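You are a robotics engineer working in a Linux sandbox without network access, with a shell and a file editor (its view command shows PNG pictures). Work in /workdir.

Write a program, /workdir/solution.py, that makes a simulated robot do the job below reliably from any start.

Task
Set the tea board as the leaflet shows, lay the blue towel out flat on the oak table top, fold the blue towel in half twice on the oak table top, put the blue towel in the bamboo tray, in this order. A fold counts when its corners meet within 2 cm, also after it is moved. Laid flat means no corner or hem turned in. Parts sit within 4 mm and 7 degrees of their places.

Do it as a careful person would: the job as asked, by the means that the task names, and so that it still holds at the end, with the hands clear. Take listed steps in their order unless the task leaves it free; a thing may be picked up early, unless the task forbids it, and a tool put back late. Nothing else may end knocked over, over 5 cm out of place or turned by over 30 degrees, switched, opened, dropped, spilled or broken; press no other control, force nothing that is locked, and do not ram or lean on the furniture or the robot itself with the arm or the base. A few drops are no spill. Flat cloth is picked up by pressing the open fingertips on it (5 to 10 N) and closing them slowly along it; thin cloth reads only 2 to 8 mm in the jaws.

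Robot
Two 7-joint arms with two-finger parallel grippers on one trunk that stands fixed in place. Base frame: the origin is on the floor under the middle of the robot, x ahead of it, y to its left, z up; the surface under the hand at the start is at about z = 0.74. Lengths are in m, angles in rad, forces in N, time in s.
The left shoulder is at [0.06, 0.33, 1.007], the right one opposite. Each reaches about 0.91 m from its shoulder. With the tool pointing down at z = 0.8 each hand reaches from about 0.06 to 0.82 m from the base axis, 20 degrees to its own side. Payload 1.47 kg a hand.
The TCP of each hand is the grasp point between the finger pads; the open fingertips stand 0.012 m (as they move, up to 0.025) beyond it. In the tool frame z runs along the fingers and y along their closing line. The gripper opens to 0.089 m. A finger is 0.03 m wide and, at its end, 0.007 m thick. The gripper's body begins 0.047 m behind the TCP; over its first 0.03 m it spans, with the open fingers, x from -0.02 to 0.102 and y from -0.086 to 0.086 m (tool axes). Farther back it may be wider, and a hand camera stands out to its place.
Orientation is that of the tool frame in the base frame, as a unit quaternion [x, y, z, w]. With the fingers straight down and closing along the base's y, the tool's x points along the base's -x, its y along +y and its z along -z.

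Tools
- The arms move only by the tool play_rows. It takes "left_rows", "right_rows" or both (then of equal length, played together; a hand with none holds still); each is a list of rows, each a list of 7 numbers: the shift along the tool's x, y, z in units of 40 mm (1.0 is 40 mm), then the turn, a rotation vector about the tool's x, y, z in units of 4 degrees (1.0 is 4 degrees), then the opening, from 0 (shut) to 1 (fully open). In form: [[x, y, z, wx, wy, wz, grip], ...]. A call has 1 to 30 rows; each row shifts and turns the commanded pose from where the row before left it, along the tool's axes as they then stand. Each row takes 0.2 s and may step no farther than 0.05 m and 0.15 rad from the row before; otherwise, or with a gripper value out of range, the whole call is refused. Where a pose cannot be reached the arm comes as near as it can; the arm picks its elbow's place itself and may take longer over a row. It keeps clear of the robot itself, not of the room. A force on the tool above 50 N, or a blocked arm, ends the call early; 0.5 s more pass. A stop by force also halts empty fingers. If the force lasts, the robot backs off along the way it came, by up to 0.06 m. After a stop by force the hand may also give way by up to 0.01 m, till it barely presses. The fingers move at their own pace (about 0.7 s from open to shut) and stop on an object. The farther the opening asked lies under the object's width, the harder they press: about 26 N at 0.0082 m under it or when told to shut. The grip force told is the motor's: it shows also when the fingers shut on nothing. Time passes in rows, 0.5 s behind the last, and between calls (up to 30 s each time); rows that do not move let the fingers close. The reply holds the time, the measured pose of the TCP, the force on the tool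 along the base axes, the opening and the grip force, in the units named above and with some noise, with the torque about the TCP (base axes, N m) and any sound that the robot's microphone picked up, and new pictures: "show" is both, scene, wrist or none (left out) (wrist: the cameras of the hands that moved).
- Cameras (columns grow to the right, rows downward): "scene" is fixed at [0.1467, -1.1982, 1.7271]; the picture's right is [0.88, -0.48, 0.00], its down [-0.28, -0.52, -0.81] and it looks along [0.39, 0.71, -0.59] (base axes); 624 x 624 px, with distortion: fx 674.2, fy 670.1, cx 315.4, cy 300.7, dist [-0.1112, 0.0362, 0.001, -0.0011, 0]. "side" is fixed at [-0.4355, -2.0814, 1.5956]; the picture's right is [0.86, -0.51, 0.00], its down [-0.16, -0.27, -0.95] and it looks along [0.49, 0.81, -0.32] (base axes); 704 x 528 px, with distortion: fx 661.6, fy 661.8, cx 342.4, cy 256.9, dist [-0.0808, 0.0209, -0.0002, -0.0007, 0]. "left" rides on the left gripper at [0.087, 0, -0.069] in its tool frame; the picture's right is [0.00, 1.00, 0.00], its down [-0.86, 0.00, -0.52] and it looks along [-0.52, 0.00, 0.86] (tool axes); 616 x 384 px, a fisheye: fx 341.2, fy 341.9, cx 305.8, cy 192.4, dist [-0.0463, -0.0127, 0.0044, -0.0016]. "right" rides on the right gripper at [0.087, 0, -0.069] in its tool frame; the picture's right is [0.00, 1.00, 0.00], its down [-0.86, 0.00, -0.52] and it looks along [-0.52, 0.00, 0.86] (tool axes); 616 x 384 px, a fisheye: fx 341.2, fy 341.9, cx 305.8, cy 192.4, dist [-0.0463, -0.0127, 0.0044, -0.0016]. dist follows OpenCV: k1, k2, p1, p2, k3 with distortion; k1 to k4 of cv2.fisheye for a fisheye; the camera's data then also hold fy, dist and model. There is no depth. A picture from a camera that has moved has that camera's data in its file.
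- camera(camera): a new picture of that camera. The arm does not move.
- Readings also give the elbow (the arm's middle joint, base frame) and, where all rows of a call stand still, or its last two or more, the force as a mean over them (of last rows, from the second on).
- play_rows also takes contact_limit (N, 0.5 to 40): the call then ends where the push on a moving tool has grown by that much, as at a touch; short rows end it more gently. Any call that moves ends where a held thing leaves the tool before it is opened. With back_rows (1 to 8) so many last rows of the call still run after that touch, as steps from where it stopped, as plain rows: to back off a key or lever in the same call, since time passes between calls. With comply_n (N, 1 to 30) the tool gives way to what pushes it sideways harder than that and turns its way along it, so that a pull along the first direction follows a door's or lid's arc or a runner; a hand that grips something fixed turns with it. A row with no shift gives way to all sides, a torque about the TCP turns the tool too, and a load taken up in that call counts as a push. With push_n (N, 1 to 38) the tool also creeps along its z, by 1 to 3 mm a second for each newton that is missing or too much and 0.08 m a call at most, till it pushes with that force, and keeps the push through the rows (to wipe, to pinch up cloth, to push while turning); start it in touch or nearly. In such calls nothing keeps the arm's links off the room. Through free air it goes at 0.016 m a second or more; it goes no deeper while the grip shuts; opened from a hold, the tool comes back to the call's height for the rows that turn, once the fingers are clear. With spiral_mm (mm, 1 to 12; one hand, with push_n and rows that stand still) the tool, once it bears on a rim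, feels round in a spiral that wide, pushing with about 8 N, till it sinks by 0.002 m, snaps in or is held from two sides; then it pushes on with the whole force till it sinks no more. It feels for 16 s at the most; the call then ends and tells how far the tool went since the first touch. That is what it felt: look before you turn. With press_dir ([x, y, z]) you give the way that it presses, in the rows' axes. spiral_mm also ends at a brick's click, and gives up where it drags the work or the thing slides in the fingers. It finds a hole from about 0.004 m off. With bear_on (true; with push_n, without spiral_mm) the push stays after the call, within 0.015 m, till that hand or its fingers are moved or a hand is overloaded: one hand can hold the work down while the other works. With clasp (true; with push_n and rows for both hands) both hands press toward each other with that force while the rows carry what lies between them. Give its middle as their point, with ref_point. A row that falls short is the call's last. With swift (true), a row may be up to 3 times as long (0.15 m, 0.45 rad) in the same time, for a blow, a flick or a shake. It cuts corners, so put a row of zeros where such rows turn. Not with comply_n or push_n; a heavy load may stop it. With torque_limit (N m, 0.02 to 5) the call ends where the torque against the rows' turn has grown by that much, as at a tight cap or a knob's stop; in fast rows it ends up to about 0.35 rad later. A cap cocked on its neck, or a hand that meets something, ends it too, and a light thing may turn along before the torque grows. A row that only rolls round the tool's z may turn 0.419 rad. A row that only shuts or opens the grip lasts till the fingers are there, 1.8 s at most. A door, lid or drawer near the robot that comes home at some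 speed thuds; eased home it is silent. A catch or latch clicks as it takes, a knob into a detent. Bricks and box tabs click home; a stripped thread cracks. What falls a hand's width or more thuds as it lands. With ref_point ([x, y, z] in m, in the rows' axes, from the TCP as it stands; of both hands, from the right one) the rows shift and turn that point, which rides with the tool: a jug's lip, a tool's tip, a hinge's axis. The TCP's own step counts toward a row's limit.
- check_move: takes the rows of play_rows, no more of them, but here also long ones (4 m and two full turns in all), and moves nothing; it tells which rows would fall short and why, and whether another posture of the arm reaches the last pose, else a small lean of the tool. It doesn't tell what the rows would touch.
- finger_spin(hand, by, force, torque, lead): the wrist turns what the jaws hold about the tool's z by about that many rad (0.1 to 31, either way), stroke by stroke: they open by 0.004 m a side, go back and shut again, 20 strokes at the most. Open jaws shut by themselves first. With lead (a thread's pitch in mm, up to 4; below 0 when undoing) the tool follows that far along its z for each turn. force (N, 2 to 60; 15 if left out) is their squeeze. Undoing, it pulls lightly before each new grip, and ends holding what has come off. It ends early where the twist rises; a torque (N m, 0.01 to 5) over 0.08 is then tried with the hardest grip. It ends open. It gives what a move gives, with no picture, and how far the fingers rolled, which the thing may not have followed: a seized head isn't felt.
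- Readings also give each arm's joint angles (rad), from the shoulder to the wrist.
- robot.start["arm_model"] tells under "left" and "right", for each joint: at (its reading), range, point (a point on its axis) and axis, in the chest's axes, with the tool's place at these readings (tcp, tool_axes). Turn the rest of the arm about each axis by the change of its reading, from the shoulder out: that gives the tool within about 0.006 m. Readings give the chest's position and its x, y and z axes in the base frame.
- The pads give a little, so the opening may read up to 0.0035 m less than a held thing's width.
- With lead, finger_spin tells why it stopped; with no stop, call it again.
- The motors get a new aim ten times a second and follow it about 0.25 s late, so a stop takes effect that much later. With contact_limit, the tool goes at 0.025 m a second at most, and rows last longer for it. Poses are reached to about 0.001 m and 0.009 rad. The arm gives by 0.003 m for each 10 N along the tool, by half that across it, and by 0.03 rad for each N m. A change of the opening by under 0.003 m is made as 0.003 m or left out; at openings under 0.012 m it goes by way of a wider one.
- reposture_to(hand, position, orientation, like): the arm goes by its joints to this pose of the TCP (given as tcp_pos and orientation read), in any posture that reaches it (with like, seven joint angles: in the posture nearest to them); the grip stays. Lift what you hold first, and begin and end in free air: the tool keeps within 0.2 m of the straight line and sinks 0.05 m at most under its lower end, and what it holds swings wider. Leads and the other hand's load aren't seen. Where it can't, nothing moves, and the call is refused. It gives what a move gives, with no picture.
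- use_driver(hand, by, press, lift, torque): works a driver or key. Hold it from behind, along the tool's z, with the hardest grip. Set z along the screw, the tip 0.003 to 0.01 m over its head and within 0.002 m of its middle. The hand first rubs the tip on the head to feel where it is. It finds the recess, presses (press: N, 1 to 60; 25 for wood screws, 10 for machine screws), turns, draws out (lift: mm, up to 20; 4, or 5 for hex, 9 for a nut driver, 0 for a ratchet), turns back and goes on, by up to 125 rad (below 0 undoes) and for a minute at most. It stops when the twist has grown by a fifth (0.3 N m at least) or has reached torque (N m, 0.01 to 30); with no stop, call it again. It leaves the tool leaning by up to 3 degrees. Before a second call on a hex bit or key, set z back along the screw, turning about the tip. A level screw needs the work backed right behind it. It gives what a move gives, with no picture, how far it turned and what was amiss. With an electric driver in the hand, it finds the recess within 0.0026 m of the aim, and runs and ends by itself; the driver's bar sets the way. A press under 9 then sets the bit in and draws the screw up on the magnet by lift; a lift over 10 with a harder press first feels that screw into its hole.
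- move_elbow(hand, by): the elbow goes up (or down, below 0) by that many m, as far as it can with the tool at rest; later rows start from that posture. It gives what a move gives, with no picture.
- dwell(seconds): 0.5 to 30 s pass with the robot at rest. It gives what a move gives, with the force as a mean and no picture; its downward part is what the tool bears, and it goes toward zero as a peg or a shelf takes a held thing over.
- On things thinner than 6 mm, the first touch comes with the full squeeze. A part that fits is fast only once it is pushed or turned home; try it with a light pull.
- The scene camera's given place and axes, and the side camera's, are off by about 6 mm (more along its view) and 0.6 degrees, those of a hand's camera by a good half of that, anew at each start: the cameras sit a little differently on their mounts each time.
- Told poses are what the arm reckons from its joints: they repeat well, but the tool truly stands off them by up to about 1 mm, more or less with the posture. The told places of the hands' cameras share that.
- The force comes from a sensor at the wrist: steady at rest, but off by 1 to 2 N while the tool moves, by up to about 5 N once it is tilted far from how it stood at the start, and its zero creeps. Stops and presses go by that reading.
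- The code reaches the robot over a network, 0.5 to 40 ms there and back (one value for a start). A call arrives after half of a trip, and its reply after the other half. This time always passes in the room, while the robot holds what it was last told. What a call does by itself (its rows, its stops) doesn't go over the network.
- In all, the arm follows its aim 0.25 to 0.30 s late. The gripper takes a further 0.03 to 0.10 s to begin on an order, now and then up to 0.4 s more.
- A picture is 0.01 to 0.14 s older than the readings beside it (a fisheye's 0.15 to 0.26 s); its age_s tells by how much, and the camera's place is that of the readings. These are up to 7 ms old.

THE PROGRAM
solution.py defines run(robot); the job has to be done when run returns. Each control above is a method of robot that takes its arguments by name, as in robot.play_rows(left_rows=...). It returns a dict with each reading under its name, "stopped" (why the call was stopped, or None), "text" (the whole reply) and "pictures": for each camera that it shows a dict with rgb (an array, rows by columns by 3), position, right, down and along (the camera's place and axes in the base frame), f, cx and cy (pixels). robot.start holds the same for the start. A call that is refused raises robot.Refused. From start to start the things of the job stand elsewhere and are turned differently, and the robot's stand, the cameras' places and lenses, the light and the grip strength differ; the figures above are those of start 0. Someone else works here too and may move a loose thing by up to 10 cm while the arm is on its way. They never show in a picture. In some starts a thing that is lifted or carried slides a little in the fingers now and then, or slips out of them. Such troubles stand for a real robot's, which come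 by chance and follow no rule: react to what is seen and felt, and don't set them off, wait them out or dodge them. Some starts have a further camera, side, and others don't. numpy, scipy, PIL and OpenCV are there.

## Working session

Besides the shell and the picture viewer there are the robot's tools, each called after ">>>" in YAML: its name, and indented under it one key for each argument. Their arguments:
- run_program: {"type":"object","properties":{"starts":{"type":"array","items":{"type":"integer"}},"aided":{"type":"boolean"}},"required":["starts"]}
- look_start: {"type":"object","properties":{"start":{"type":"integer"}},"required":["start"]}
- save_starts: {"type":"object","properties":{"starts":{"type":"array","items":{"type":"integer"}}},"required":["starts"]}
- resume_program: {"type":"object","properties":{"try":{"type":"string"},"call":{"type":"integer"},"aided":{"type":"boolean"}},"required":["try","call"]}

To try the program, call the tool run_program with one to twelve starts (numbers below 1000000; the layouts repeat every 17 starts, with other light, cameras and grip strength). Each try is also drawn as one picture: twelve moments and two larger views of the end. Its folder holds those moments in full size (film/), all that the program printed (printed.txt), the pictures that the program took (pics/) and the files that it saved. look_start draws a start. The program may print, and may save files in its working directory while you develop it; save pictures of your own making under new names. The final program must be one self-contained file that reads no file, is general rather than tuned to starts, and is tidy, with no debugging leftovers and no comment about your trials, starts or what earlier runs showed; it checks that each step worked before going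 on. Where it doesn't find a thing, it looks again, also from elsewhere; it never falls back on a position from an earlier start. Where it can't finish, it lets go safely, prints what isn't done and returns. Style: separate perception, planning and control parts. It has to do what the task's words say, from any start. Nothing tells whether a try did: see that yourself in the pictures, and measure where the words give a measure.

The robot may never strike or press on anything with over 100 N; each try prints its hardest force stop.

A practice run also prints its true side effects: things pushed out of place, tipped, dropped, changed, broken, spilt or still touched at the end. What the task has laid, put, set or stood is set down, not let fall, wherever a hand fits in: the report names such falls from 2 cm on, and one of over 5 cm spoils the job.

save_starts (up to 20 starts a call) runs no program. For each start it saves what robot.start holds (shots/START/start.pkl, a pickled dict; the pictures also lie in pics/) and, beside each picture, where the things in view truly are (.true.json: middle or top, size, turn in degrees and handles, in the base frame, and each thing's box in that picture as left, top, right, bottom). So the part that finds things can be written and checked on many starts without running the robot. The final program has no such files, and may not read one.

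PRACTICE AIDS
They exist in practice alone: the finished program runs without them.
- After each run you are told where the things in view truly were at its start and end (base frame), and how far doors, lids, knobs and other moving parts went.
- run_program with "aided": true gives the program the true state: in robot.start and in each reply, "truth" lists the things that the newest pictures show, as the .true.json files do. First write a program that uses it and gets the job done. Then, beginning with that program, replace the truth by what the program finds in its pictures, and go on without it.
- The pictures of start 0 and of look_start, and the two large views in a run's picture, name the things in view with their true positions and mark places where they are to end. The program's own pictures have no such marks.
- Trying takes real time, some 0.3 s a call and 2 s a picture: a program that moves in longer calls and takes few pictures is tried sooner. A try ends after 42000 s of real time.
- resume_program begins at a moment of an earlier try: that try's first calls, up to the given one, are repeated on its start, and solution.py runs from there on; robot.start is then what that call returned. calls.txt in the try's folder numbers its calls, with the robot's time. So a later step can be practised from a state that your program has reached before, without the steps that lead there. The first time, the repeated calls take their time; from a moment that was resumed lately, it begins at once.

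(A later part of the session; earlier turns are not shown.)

```bash
cd /workdir; wc -l parts/*.py dev/*.py; cat build.sh
```

```text
    15 parts/00_head.py
    87 parts/10_geometry.py
    72 parts/20_view.py
   262 parts/22_tea_sight.py
    90 parts/24_table_sight.py
    61 parts/25_tray_sight.py
   190 parts/26_cloth_sight.py
   151 parts/40_plan.py
   361 parts/44_cloth_plan.py
   127 parts/50_control.py
    55 parts/60_station.py
   295 parts/70_tea.py
   114 parts/75_cloth_hands.py
   167 parts/80_towel.py
    24 dev/ana13.py
    31 dev/base0.py
    23 dev/cam.py
    36 dev/cfeat.py
    10 dev/close.py
    25 dev/dbg.py
    37 dev/exp1.py
     9 dev/exp10.py
    17 dev/exp11.py
     9 dev/exp12.py
    26 dev/exp13.py
    41 dev/exp14.py
    72 dev/exp15.py
    44 dev/exp16.py
    10 dev/exp2.py
    25 dev/exp3.py
    41 dev/exp4.py
   179 dev/exp5.py
   240 dev/exp6.py
    33 dev/exp7.py
    55 dev/exp8.py
    31 dev/exp9.py
    24 dev/frames.py
    20 dev/hems.py
    19 dev/kites.py
    38 dev/lib.py
    16 dev/maps.py
    69 dev/mock.py
    13 dev/mont.py
    13 dev/moves.py
    18 dev/plaid.py
    31 dev/plancheck.py
    13 dev/stage.py
    38 dev/states.py
    16 dev/tr.py
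    96 dev/wrap.py
  3489 total
#!/bin/bash
# usage: build.sh dev/expN.py
cd /workdir && cat parts/*.py dev/wrap.py "$@" > solution.py && python3 -c "import ast;ast.parse(open('solution.py').read())" && wc -l solution.py
```

```bash
cd /workdir; cat parts/00_head.py parts/10_geometry.py parts/40_plan.py
```

```text
"""Set the tea board, then spread the towel, fold it twice and put it in the tray.

The file has four parts: geometry, perception (pictures -> places), planning
(places -> poses) and control (poses -> motion), followed by the job itself.
Lengths are in metres, angles in radians, places in the robot's base frame.
"""
import itertools
import math
from dataclasses import dataclass, field, replace

import cv2
import numpy as np
from scipy import ndimage, optimize
from scipy.spatial.transform import Rotation


# ---------------------------------------------------------------- geometry

TOOL_DOWN = np.diag([-1.0, 1.0, -1.0])
CAMERA_IN_TOOL = np.array([0.087, 0.0, -0.069])
CAMERA_TILT = 0.543                 # between the hand camera's axis and the fingers
CAMERA_AXES = np.array([[0.0, 1.0, 0.0], [-math.cos(CAMERA_TILT), 0.0, -math.sin(CAMERA_TILT)],
                        [-math.sin(CAMERA_TILT), 0.0, math.cos(CAMERA_TILT)]])      # right, down, along
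MAX_OPENING = 0.089
SHOULDER = {"left": np.array([0.06, 0.33, 1.007]), "right": np.array([0.06, -0.33, 1.007])}
OTHER = {"left": "right", "right": "left"}
UP = np.array([0.0, 0.0, 1.0])


def norm(v):
    return float(np.linalg.norm(v))


def unit(v):
    return np.asarray(v, float) / max(norm(v), 1e-9)


def heading(angle):
    return np.array([math.cos(angle), math.sin(angle)])


def angle_of(v):
    return math.atan2(v[1], v[0])


def left_of(v):
    return np.array([-v[1], v[0]])


def wrap(angle, period=2 * math.pi):
    return (angle + period / 2) % period - period / 2


def turned(points, angle):
    c, s = math.cos(angle), math.sin(angle)
    return np.asarray(points, float) @ np.array([[c, s], [-s, c]])


def at(xy, z):
    """Points of the plane, lifted to the height z."""
    xy = np.asarray(xy, float)[..., :2]
    return np.concatenate([xy, np.broadcast_to(z, xy.shape[:-1])[..., None]], -1)


@dataclass
class Pose:
    """A tool pose. With no lean the fingers point down; yaw is not wrapped.

    At yaw 0 the jaws close along y and the camera is on the robot's side.
    lean is the way that the fingers swing out, its length the angle.
    """
    p: np.ndarray
    yaw: float
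    lean: np.ndarray = field(default_factory=lambda: np.zeros(2))

    @property
    def axes(self):
        swing = Rotation.from_rotvec([self.lean[1], -self.lean[0], 0.0])
        return (swing * Rotation.from_euler("z", self.yaw)).as_matrix() @ TOOL_DOWN

    @staticmethod
    def from_axes(p, axes, yaw_near):
        lean = unit(axes[:2, 2]) * math.acos(np.clip(-axes[2, 2], -1, 1))
        twist = Pose(p, 0.0, lean).axes.T @ axes
        yaw = -math.atan2(twist[1, 0], twist[0, 0])
        return Pose(np.array(p, float), yaw_near + wrap(yaw - yaw_near), lean)

    def toward(self, other, t):
        return Pose(self.p + t * (other.p - self.p), self.yaw + t * (other.yaw - self.yaw),
                    self.lean + t * (other.lean - self.lean))

    def at_height(self, z):
        return replace(self, p=at(self.p, z))

    def shifted(self, by):
        return replace(self, p=self.p + by)


def finger_reach(opening):
    """How far the fingertips stand beyond the TCP; they swing out as they close."""
    return float(np.interp(opening, [0.0, 0.03, 0.05, 0.07, MAX_OPENING], [0.025, 0.0248, 0.0228, 0.0185, 0.012]))


# ---------------------------------------------------------------- planning: room for the hand

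def body_points(thing):
    """Points on a part's outside."""
    kind, rim = thing.kind, spokes(20)
    if kind is POT:
        line = np.vstack([SPOUT_LINE + [0.004, 0.003], (HANDLE_LINE + [0.004, 0.003]) * [-1, 1]])
        levels = ((0.035, 0.012), (0.043, 0.025), (0.041, 0.042), (0.032, 0.064), (0.015, 0.064))
        extra = [at(line[:, :1] * heading(thing.spout), line[:, 1])]
    elif kind is LID:
        levels, extra = ((0.029, 0.009), (0.018, 0.015), (0.007, 0.032)), []
    else:
        levels = [(kind.radius, kind.height * share) for share in (0.4, 0.7, 1.0)] + [(0.012, kind.height)]
        extra = []
    return thing.foot + np.vstack([at(rim * radius, z) for radius, z in levels] + extra)


def board_points(board):
    local = plane_grid(-BOARD_SIZE / 2, BOARD_SIZE / 2 + 0.001, 0.01295).reshape(-1, 2)
    rings = [board.point(seat + spokes(20) * outer, RING_TOP) for seat, _, outer in RINGS]
    return np.vstack([board.point(local)] + rings)


def hand_boxes(opening):
    """The hand as boxes (low and high corner) in the tool's frame, for its side toward +y."""
    tip, half = finger_reach(opening), opening / 2
    return np.array([[[-0.015, half, tip - 0.014], [0.015, half + 0.007, tip]],
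                     [[-0.015, half, tip - 0.036], [0.015, half + 0.011, tip - 0.014]],
                     [[-0.018, half, -0.047], [0.018, half + 0.03, tip - 0.036]],
                     [[-0.02, 0.0, -0.08], [0.04, max(0.06, half + 0.042), -0.047]],
                     [[0.04, 0.0, -0.12], [0.112, 0.027, -0.047]],
                     [[-0.07, 0.0, -0.26], [0.06, 0.06, -0.08]]])


def hand_room(pose, opening, clutter):
    """The least distance between the hand and any of the points."""
    local = (clutter[np.linalg.norm(clutter[:, :2] - pose.p[:2], axis=1) < 0.22] - pose.p) @ pose.axes
    local[:, 1] = abs(local[:, 1])
    boxes = hand_boxes(opening)
    outside = np.maximum(boxes[:, 0] - local[:, None], local[:, None] - boxes[:, 1])
    gaps = np.linalg.norm(np.maximum(outside, 0), axis=-1) + np.minimum(outside.max(-1), 0)
    return float(gaps.min(initial=0.1))


def yaw_range(hand, place):
    """The yaws that the last joint allows with some to spare, over a place."""
    bearing = angle_of(place[:2] - SHOULDER[hand][:2])
    return (bearing - 6.0, bearing - 0.2) if hand == "right" else (bearing + 0.2, bearing + 6.0)


def allowed_yaw(hand, place, wish):
    return float(np.clip(wish, *yaw_range(hand, place)))


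def easy_posture(hand, pose):
    """Rough joint angles for a pose, with the elbow up and no joint near its end."""
    bearing, stretch = angle_of(pose.p[:2] - SHOULDER[hand][:2]), arm_stretch(hand, pose)
    mirror = 1 if hand == "right" else -1
    return [mirror * bearing, 3.6 * stretch - 1.5, 0.0, 3.6 - 3.7 * stretch, 0.0, 1.2,
            float(np.clip(mirror * (bearing - pose.yaw) - math.pi, -2.9, 2.9))]


def arm_stretch(hand, pose):
    """How far the wrist is from the shoulder; the arm is straight at about 0.65."""
    along = pose.axes[:, 2]
    flange = pose.p - 0.247 * along - SHOULDER[hand]
    return norm(flange - 0.076 * unit(flange - (flange @ along) * along))


def looking_at(target, distance, yaw, tilt=CAMERA_TILT):
    """The pose from which the camera has the target in its middle; with the full tilt, from above."""
    pose = Pose(np.zeros(3), yaw, -heading(yaw) * tilt)
    return replace(pose, p=target - pose.axes @ (distance * CAMERA_AXES[2] + CAMERA_IN_TOOL))


# ---------------------------------------------------------------- planning: moving a part

def approach_opening(kind):
    return min(MAX_OPENING, kind.grip_width + (0.02 if kind is LID else 0.012))


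def holding(kind, foot, yaw):
    return Pose(foot + UP * (kind.grip_height + finger_reach(kind.grip_width)), yaw)


def plan_grip(hand, thing, seat, spout, clutter, yaw_now):
    """The yaws at which to take a part and to set it on its seat."""
    kind, opening = thing.kind, approach_opening(thing.kind)

    def options(foot, yaws):
        low, high = yaw_range(hand, foot)
        return [(yaw, min(0.012, hand_room(holding(kind, foot, yaw), opening, clutter)))
                for yaw in yaws if low <= yaw <= high]

    if kind is POT:
        askew = np.radians([0, -12, 12, -24, 24, -36, 36])
        yaws = (np.arange(-3, 4)[:, None] * math.pi + askew).ravel()
        pairs = [(a, b) for a in options(thing.foot, wrap(thing.spout) + yaws) for b in options(seat, wrap(spout) + yaws)
                 if abs(wrap((b[0] - a[0]) - (spout - thing.spout))) < 0.01]
    else:
        yaws = np.radians(np.arange(-400, 401, 10))
        pairs = itertools.product(options(thing.foot, yaws), options(seat, yaws))

    def merit(pair):
        (take, room), (put, room_after) = pair
        askew = abs(wrap(take - thing.spout, math.pi)) if kind is POT else 0.0
        return (2000 * min(room, room_after) + 500 * (room + room_after) - 20 * askew
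                - abs(put - take) - 0.7 * abs(take - yaw_now))

    (take, _), (put, _) = max(pairs, key=merit)
    return take, put


def plan_carry(start, end, radius, clutter, surface):
    """A way for a part's foot that keeps low: over the table, and round things rather than over them."""
    def height(a, b):
        span = b[:2] - a[:2]
        share = np.clip((clutter[:, :2] - a[:2]) @ span / max(span @ span, 1e-9), 0, 1)
        near = np.linalg.norm(clutter[:, :2] - a[:2] - share[:, None] * span, axis=1) < radius
        return max(start[2], clutter[near, 2].max(initial=0.0)) + 0.011

    def cost(way):
        legs = list(zip(way, way[1:]))
        return sum(norm(b[:2] - a[:2]) * (0.012 + height(a, b) - start[2]) for a, b in legs) + 0.0005 * len(legs)

    inland = ndimage.binary_erosion(surface, np.ones((17, 17)))[::5, ::5]
    stops = MAP_GRID[::5, ::5][inland]
    detour = np.linalg.norm(stops - start[:2], axis=1) + np.linalg.norm(stops - end[:2], axis=1)
    stops = stops[detour < norm(end[:2] - start[:2]) + 0.2]
    way = min([[start, end]] + [[start, at(stop, 0.0), end] for stop in stops], key=cost)
    heights = [height(a, b) for a, b in zip(way, way[1:])]
    heights[-1] = max(heights[-1], end[2])
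    points = []
    for a, b, z in zip(way, way[1:], heights):
        points += [at(a, z), at(b, z)]
    return points


def keep_clear(poses, opening, clutter):
    """Raises the level legs of a way until the hand has room all along them."""
    for i, (a, b) in enumerate(zip(poses, poses[1:])):
        if norm((b.p - a.p)[:2]) < 0.01:
            continue
        for _ in range(8):
            if all(hand_room(a.toward(b, t), opening, clutter) > 0.004 for t in np.linspace(0, 1, 16)):
                break
            a, b = a.shifted(0.01 * UP), b.shifted(0.01 * UP)
        poses[i], poses[i + 1] = a, b
    return poses
```

```bash
cd /workdir; cat parts/44_cloth_plan.py
```

```text
# ---------------------------------------------------------------- planning: handling the towel

TIP = finger_reach(0.0)
EASY_STRETCH, FULL_STRETCH = 0.6, 0.635


@dataclass
class Hold:
    """Where the fingertips land: one lies depth inward from point, the other an opening behind it.
    With a tilt the hand leans, so that a fingertip beside the cloth bears too."""
    point: np.ndarray
    inward: float
    depth: float
    opening: float
    tilt: float = 0.0

    def pose(self, yaw, z):
        middle = self.point + heading(self.inward) * (self.depth - self.opening / 2)
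        pose = Pose(at(middle, z), yaw, heading(self.inward) * self.tilt)
        return pose.shifted(-finger_reach(self.opening) * pose.axes[:, 2])


def edge_hold(point, inward, depth, tilt=0.03):
    return Hold(point, inward, depth, depth + 0.012, tilt)


def middle_hold(point, way, opening):
    return Hold(point, way, opening / 2, opening)


@dataclass
class Lay:
    """A place for cloth of some length, and the way along which the hands drag it there.
    At the end they lean by lean, with the fingers pointing back along the cloth."""
    middle: np.ndarray
    way: float
    length: float
    lean: float = 0.0
    merit: float = 0.0
    floor: float = 0.0
    held: float = 0.028     # of the length, in the jaws

    SLIDE = 0.075

    def track(self):
        """The way of the fingertips, or of the point between them, with heights over the table.
        It sinks slowly while the lower hem touches down, so that this trails and isn't tucked under."""
        free, last = self.length - self.held, self.length / 2 - self.held
        first = last - free - self.SLIDE
        stops = ((first, free + 0.028), (first + 0.028, free), (first + 0.078, free - 0.012), (first + 0.133, free - 0.032),
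                 (last - 0.025, 0.05), (last, 0.014))
        return np.array([at(self.middle + ahead * heading(self.way), self.floor + height) for ahead, height in stops])

    def leans(self):
        return [-share * self.lean * heading(self.way) for share in (0.0, 0.0, 0.0, 0.2, 0.7, 1.0)]

    def across(self):
        """From the right hand to the left one."""
        side = left_of(heading(self.way))
        return side if side[1] > 0 else -side

    def places(self, hands, stop, z):
        """Where each hand's fingertips are at a stop of the track."""
        half = at(self.across() * (SIDE / 2 - 0.02), 0.0) * (len(hands) == 2)
        return {hand: self.track()[stop] + z * UP + (half if hand == "left" else -half) for hand in hands}


@dataclass
class Grasp:
    """Holds for one hand or both, the yaws to take them at, and how far the hands turn afterward."""
    holds: dict
    yaws: dict
    turn: float
    merit: float


class Surroundings:
    """The bare table that the towel may lie on, and the things that the hands must keep clear of."""

    def __init__(self, table, board, tray, clutter, z):
        self.z = z
        rim, outs = tray.rim(41)
        self.clutter = np.vstack([clutter] + [at(rim + side * 0.003 * outs, z + TRAY_RIM) for side in (-1, 1)])
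        self.inland = table.inland()
        on_board = np.all(abs(turned(MAP_GRID - board.middle[:2], -board.yaw)) < BOARD_SIZE / 2, -1)
        free = table.surface() & (self.inland > 0.005) & ~on_board & (tray.beyond(MAP_GRID) > 0.003)
        self.room = (ndimage.distance_transform_edt(free) - ndimage.distance_transform_edt(~free) - 0.5) * MAP_STEP

    def room_at(self, points):
        """How far points are from anything but bare table."""
        return self.room[map_cells(points)]

    def inland_at(self, points):
        return self.inland[map_cells(points)]


def fingertips_at(hand, place, yaw, lean=(0.0, 0.0)):
    """The pose with the shut fingertips at a place, leaning outward if the arm needs that."""
    outward = unit(place[:2] - SHOULDER[hand][:2])
    for angle in np.arange(0.0, 1.2, 0.05):
        pose = Pose(place, yaw, np.asarray(lean) + outward * angle)
        pose = pose.shifted(-TIP * pose.axes[:, 2])
        if arm_stretch(hand, pose) < EASY_STRETCH + 0.03 * (place[2] < 0.8):
            break
    return pose


def hand_points(pose, opening):
    """Points all over a hand, as clutter for the other one."""
    shares = np.array(list(itertools.product((0, 0.5, 1), (0, 1), (0, 0.5, 1))))
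    local = np.vstack([low + shares * (high - low) for low, high in hand_boxes(opening)])
    return pose.p + np.vstack([local, local * [1, -1, 1]]) @ pose.axes.T


def arms_apart(places):
    """How far the right arm stays to the right of the left hand, and the left arm to the left of the right one."""
    gaps = []
    for hand, side in (("right", 1), ("left", -1)):
        arm, other = places[hand] - SHOULDER[hand][:2], places[OTHER[hand]] - SHOULDER[hand][:2]
        beyond = other @ unit(arm) > norm(arm)
        gaps.append(norm(other - arm) if beyond else side * other @ left_of(unit(arm)))
    return min(gaps)


def plan_lay(around, hands, length, width, ways, lean=0.0):
    """The best place to lay a cloth that hangs from the hands, dragging it along one of the ways.
    With no width, it hangs from a tip. It stays over the table all the while, in case it slips."""
    half, along = length / 2, np.linspace(0, 1, 7)[:, None]
    edge = np.array([[half, 0], [half, width / 2], [-half, width / 2], [-half, 0]] if width else
                    [[half, 0], [half, 0.03], [-0.3 * half, 0.11], [-half, 0.02]])
    shape = np.vstack([a + along * (b - a) for a, b in zip(edge, edge[1:])])
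    shape = np.vstack([shape, shape * [1, -1], shape * [1, 0]])
    slid = shape[shape[:, 0] < -0.9 * half] - [Lay.SLIDE, 0.0]
    middles = MAP_GRID[::2][around.room[::2] > 0.07]
    lays = []
    for way in ways if len(middles) else ():
        hung = middles[:, None] + turned(slid, way)
        room = np.hstack([around.room_at(middles[:, None] + turned(shape, way)), around.room_at(hung) + 0.03])
        merit = (-10 * np.mean(np.maximum(0.05 - room, 0) ** 2, 1) / 0.05 - 4 * np.maximum(0.008 - room.min(1), 0)
                 - np.maximum(0.05 - around.inland_at(hung).min(1), 0))
        lay = Lay(np.zeros(2), way, length)
        for stop, limit, swing in ((0, 0.66 - 0.5 * (length - SIDE), 0.0), (-1, 0.67, 0.2 * lean)):
            for hand, place in lay.places(hands, stop, 0.0).items():
                reach = np.linalg.norm(middles + place[:2] + swing * heading(way) - SHOULDER[hand][:2], axis=1)
                merit -= np.maximum(reach - limit, 0.22 + swing - reach).clip(0) + 0.02 * reach / len(hands)
        best = int(np.argmax(merit))
        lays.append(Lay(middles[best], way, length, lean, merit[best] - 0.02 * abs(math.sin(way)) * (len(hands) == 2)))
    return max(lays, key=lambda lay: lay.merit, default=None)


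def plan_grasp(holds, around, yaws_now, turn=0.0, lay=None):
    """The best yaws for holds, such that the hands still fit when they have turned by turn and
    stand at the end of the lay. The merit is the least room; None if there is none."""
    def options(hand):
        hold, found = holds[hand], []
        for yaw in wrap(hold.inward + math.pi / 2, math.pi) + math.pi * np.arange(-3, 4):
            first = last = hold.pose(yaw, around.z)
            if lay:
                last = fingertips_at(hand, lay.places(holds, -1, around.z)[hand], yaw + turn, lay.leans()[-1])
            if all(allowed_yaw(hand, pose.p, pose.yaw) == pose.yaw for pose in (first, last)):
                room = min(3 * hand_room(first, hold.opening, around.clutter) - 0.009,
                           3 * hand_room(last, 0.035, around.clutter) - 0.009, FULL_STRETCH - arm_stretch(hand, first))
                found.append((first, last, room))
        return found

    best = None
    for choice in itertools.product(*map(options, holds)):
        room = min(0.03, *(room for _, _, room in choice))
        if len(choice) == 2:
            opening = max(hold.opening for hold in holds.values())
            room = min(room, *(hand_room(choice[0][k], opening, hand_points(choice[1][k], opening)) - 0.012 for k in (0, 1)))
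        yaws = {hand: first.yaw for hand, (first, _, _) in zip(holds, choice)}
        merit = room - 0.0005 * sum(abs(yaws[hand] - yaws_now[hand]) for hand in holds)
        if room > 0 and (best is None or merit > best.merit):
            best = Grasp(holds, yaws, turn, merit)
    return best


# ---------------------------------------------------------------- planning: spreading the towel

def hold_at(cloth, index, depth):
    index %= len(cloth.outline)
    return edge_hold(cloth.outline[index], angle_of(cloth.inward[index]), depth)


def corner_holds(cloth, corner, side, depth):
    """Holds on one side of a corner (0 is the counterclockwise one), each with its worth."""
    for inset, worth in ((0.018, 1.0), (0.032, 0.8)):
        place = corner.point + (inset + 0.8 * corner.missing) * corner.sides[side]
        point = cloth.outline[np.argmin(np.linalg.norm(cloth.outline - place, axis=1))]
        yield edge_hold(point, angle_of(corner.sides[side]) + (math.pi / 2, -math.pi / 2)[side], depth), worth


def hold_pairs(cloth, depth):
    """Pairs of holds as (worth, hold, hold, whether both are at corners). Hung from the two ends
    of a hem the towel comes flat; from a corner and another place it shows that corner's neighbour."""
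    def is_direct(first, last):
        way = cloth.stretch(first, last)
        return len(way) * cloth.PACE < 1.15 * norm(cloth.outline[way[0]] - cloth.outline[way[-1]]) + 0.02

    straight = np.exp(-(ndimage.maximum_filter1d(abs(cloth.bends(7)), 11, mode="wrap") / 0.7) ** 2)
    for a, b in itertools.permutations(cloth.corners, 2):
        apart, direct = norm(a.point - b.point), is_direct(a.index, b.index)
        if 0.14 < apart < SIDE + 0.02:
            worth = a.chance * b.chance * (1.0 if direct else 0.55) * min(1.0, 0.2 + 3 * apart)
            for (first, x), (second, y) in itertools.product(corner_holds(cloth, a, 0, depth), corner_holds(cloth, b, 1, depth)):
                yield worth * x * y, first, second, direct and apart > SIDE - 0.04
    for corner, side in itertools.product(cloth.corners, (0, 1)):
        for index in range(0, len(cloth.outline), 6):
            ends = (corner.index, index) if side == 0 else (index, corner.index)
            way, apart = cloth.stretch(*ends), norm(cloth.outline[index] - corner.point)
            if 0.14 < apart < SIDE and len(way) < 0.55 * len(cloth.outline):
                on_hem = cloth.hem[way].mean() * cloth.hem[index] * is_direct(*ends)
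                worth = (corner.chance * straight[index] * (0.08 + 0.14 * cloth.level[index] + 1.5 * apart * on_hem)
                         * min(1.0, 0.3 / (len(way) * cloth.PACE)))
                for first, x in corner_holds(cloth, corner, side, depth):
                    yield worth * x, first, hold_at(cloth, index, depth), False


def plan_two_hand_spread(cloth, around, yaws_now, depth):
    """A grasp and a lay that drags the cloth after the hands without turning it over; or None."""
    lays, best, best_worth = {}, None, 0.015
    for worth, a, b, whole_hem in sorted(hold_pairs(cloth, depth), key=lambda pair: -pair[0])[:150]:
        for right, left in ((a, b), (b, a)):
            across = left.point - right.point
            if worth <= best_worth or unit(across)[1] < -0.35 or arms_apart({"left": left.point, "right": right.point}) < 0.13:
                continue
            way = 0.0 if (cloth.middle - right.point) @ left_of(across) > 0 else math.pi
            if (way, whole_hem) not in lays:
                lays[way, whole_hem] = plan_lay(around, list(SHOULDER), SIDE if whole_hem else SIDE + 0.04, SIDE,
                                                way + np.radians(np.arange(-20, 21, 5)))
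            lay = lays[way, whole_hem]
            if lay is None:
                continue
            turn = wrap(angle_of(lay.across()) - angle_of(across))
            grasp = plan_grasp({"right": right, "left": left}, around, yaws_now, turn, lay)
            merit = grasp and worth * (0.85 + 5 * grasp.merit) * (1 - 0.1 * abs(turn)) * math.exp(2 * lay.merit)
            if grasp and merit > best_worth:
                best, best_worth = (grasp, lay), merit
    return best


def plan_turn(hand, hold, facing, lay, around, yaws_now):
    """A grasp for one hand, which then turns what faces one way into the way of the lay; or None."""
    turn = wrap(lay.way - facing)
    grasps = [plan_grasp({hand: hold}, around, yaws_now, choice, lay) for choice in (turn, turn - math.copysign(2 * math.pi, turn))]
    return max(filter(None, grasps), key=lambda grasp: grasp.merit - 0.003 * abs(grasp.turn), default=None)


def best_plan(plans):
    return max((plan for plan in plans if plan[0]), default=None,
               key=lambda plan: plan[0].merit + plan[1].merit - 0.004 * abs(plan[0].turn))


def plan_tip_lay(around, hand):
    return plan_lay(around, [hand], 1.3 * SIDE, 0.0, np.radians(np.arange(0, 360, 15)))


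def plan_hanging(holds, around, yaws_now, middle):
    """A grasp for one hand at the worthiest hold that it can take, and a lay; or None."""
    lays = {hand: plan_tip_lay(around, hand) for hand in SHOULDER}
    for _, hold in sorted(holds, key=lambda entry: -entry[0]):
        plan = best_plan((plan_turn(hand, hold, angle_of(hold.point - middle), lay, around, yaws_now), lay)
                         for hand, lay in lays.items() if lay)
        if plan:
            return plan
    return None


def plan_one_hand_spread(cloth, around, yaws_now, depth):
    """Like plan_two_hand_spread, for one hand: hung from one tip, all of the cloth comes loose."""
    holds = [(worth * (0.2 + corner.chance + max(0.0, corner.sides[0] @ corner.sides[1])), hold)
             for corner in cloth.corners for side in (0, 1) for hold, worth in corner_holds(cloth, corner, side, depth)]
    holds += [(0.1 * cloth.level[index], hold_at(cloth, index, depth)) for index in range(0, len(cloth.outline), 12)]
    return plan_hanging(holds, around, yaws_now, cloth.middle)


def plan_unfold(cloth, around, yaws_now, opening):
    """The same for a towel that lies in layers: a small pinch on top of them takes only the uppermost."""
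    holds = [(corner.chance, middle_hold(corner.point + 0.042 * unit(corner.sides.sum(0)), angle_of(side), opening))
             for corner in cloth.corners for side in corner.sides]
    holds += [(0.0, middle_hold(cloth.middle + 0.01 * way, angle_of(way), opening)) for way in spokes(6)]
    return plan_hanging(holds, around, yaws_now, cloth.middle)


def plan_strokes(frame, creases):
    """Where to smooth an open towel: across the creases (place and way) that pinches have left,
    and out along the diagonal at other corners that look short. Each stroke comes with its crease."""
    strokes = []
    for corner, gap, after, before in zip(frame.corners, frame.gaps, np.roll(frame.corners, -1, 0), np.roll(frame.corners, 1, 0)):
        sides = np.array([unit(after - corner), unit(before - corner)])
        crease = next((crease for crease in creases if norm(crease[0] - corner) < 0.07), None)
        creases = [other for other in creases if other is not crease]
        if crease and gap < 0.012:
            inward, along = sides if abs(sides[0] @ heading(crease[1])) > 0.7 else sides[::-1]
            strokes.insert(0, (middle_hold(corner + 0.036 * inward + 0.016 * along, angle_of(inward), STROKE[0]), crease))
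        elif gap > 0.006:
            strokes.append((middle_hold(corner + 0.048 * unit(sides.sum(0)), angle_of(sides.sum(0)), STROKE[1]), crease))
    return [(middle_hold(crease[0] + 0.02 * heading(crease[1]), crease[1], STROKE[0]), crease) for crease in creases] + strokes


STROKE = [0.066, 0.08]


def plan_stroke(stroke, around, yaws_now):
    grasps = [plan_grasp({hand: stroke}, around, yaws_now) for hand in SHOULDER]
    return max(filter(None, grasps), default=None,
               key=lambda grasp: grasp.merit - 0.05 * norm(stroke.point - SHOULDER[next(iter(grasp.holds))][:2]))


# ---------------------------------------------------------------- planning: folding and stowing
# The towel is folded by pinching up its middle line: the halves hang side by side and are laid down together.

FOLD_LEAN = 0.6


def plan_first_fold(cloth, around, yaws_now, opening):
    """A grasp on both ends of a middle line of the flat towel, and a lay; or None."""
    lay = plan_lay(around, list(SHOULDER), SIDE / 2, SIDE, np.radians(np.arange(-20, 21, 5)), FOLD_LEAN)
    plans = []
    for edge in (0, 1) if lay else ():
        lines = [cloth.frame.between(edge, share) for share in (0.085, 0.915)]
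        right, left = sorted((middle_hold(cloth.halfway(a, b), angle_of(b - a), opening) for a, b in lines),
                             key=lambda hold: hold.point[1])
        if arms_apart({"left": left.point, "right": right.point}) > 0.13:
            turn = wrap(angle_of(lay.across()) - angle_of(left.point - right.point))
            plans.append((plan_grasp({"right": right, "left": left}, around, yaws_now, turn, lay), lay))
    return best_plan(plans)


def plan_second_fold(cloth, spine, around, yaws_now, opening, tray, inset):
    """A grasp across the middle of the once folded towel, near its open edge, and a lay for the
    hand that is nearer to the tray. The first fold is the edge that faces the way spine."""
    frame = cloth.frame
    edge = (frame.facing(spine) + 3) % 4
    a, b = frame.between(edge, inset / frame.sides[edge])
    upper = cloth.halfway(a, b)
    both = upper + np.clip((a + b) / 2 - upper, -0.005, 0.005)
    hold = middle_hold(both, angle_of(b - a), opening)
    for hand in sorted(SHOULDER, key=lambda hand: norm(tray.middle - SHOULDER[hand][:2])):
        lays = [plan_lay(around, [hand], SIDE / 2, SIDE - 2 * inset, [way], FOLD_LEAN) for way in np.radians(np.arange(-90, 91, 15))]
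        plan = best_plan((plan_turn(hand, hold, hold.inward + side, lay, around, yaws_now), lay)
                         for lay in filter(None, lays) for side in (0.0, math.pi))
        if plan:
            return plan
    return None


def plan_stow(cloth, facings, around, yaws_now, depth, tray, tilt=0.09):
    """A grasp on the middle of an edge that faces one of some ways, and a lay in the tray."""
    plans = []
    for facing, hand, way in itertools.product(facings, SHOULDER, tray.yaw + np.arange(4) * math.pi / 2):
        a, b = np.roll(cloth.frame.corners, -cloth.frame.facing(facing), 0)[:2]
        hold = edge_hold((a + b) / 2, angle_of(left_of(b - a)), depth, tilt)
        lay = Lay(tray.middle, way, SIDE / 2, 0.45, floor=TRAY_FLOOR + 0.003, held=depth - 0.003)
        wrist = tray.middle + 0.16 * heading(way)
        lay.merit = min(0.0, around.inland_at(lay.track()[0]) - 0.03) + min(0.0, norm(wrist - SHOULDER[hand][:2]) - 0.27)
        if max(norm(place[:2] - SHOULDER[hand][:2]) for place in (wrist, lay.track()[0])) < 0.68:
            plans.append((plan_turn(hand, hold, hold.inward + math.pi, lay, around, yaws_now), lay))
    return best_plan(plans)
```

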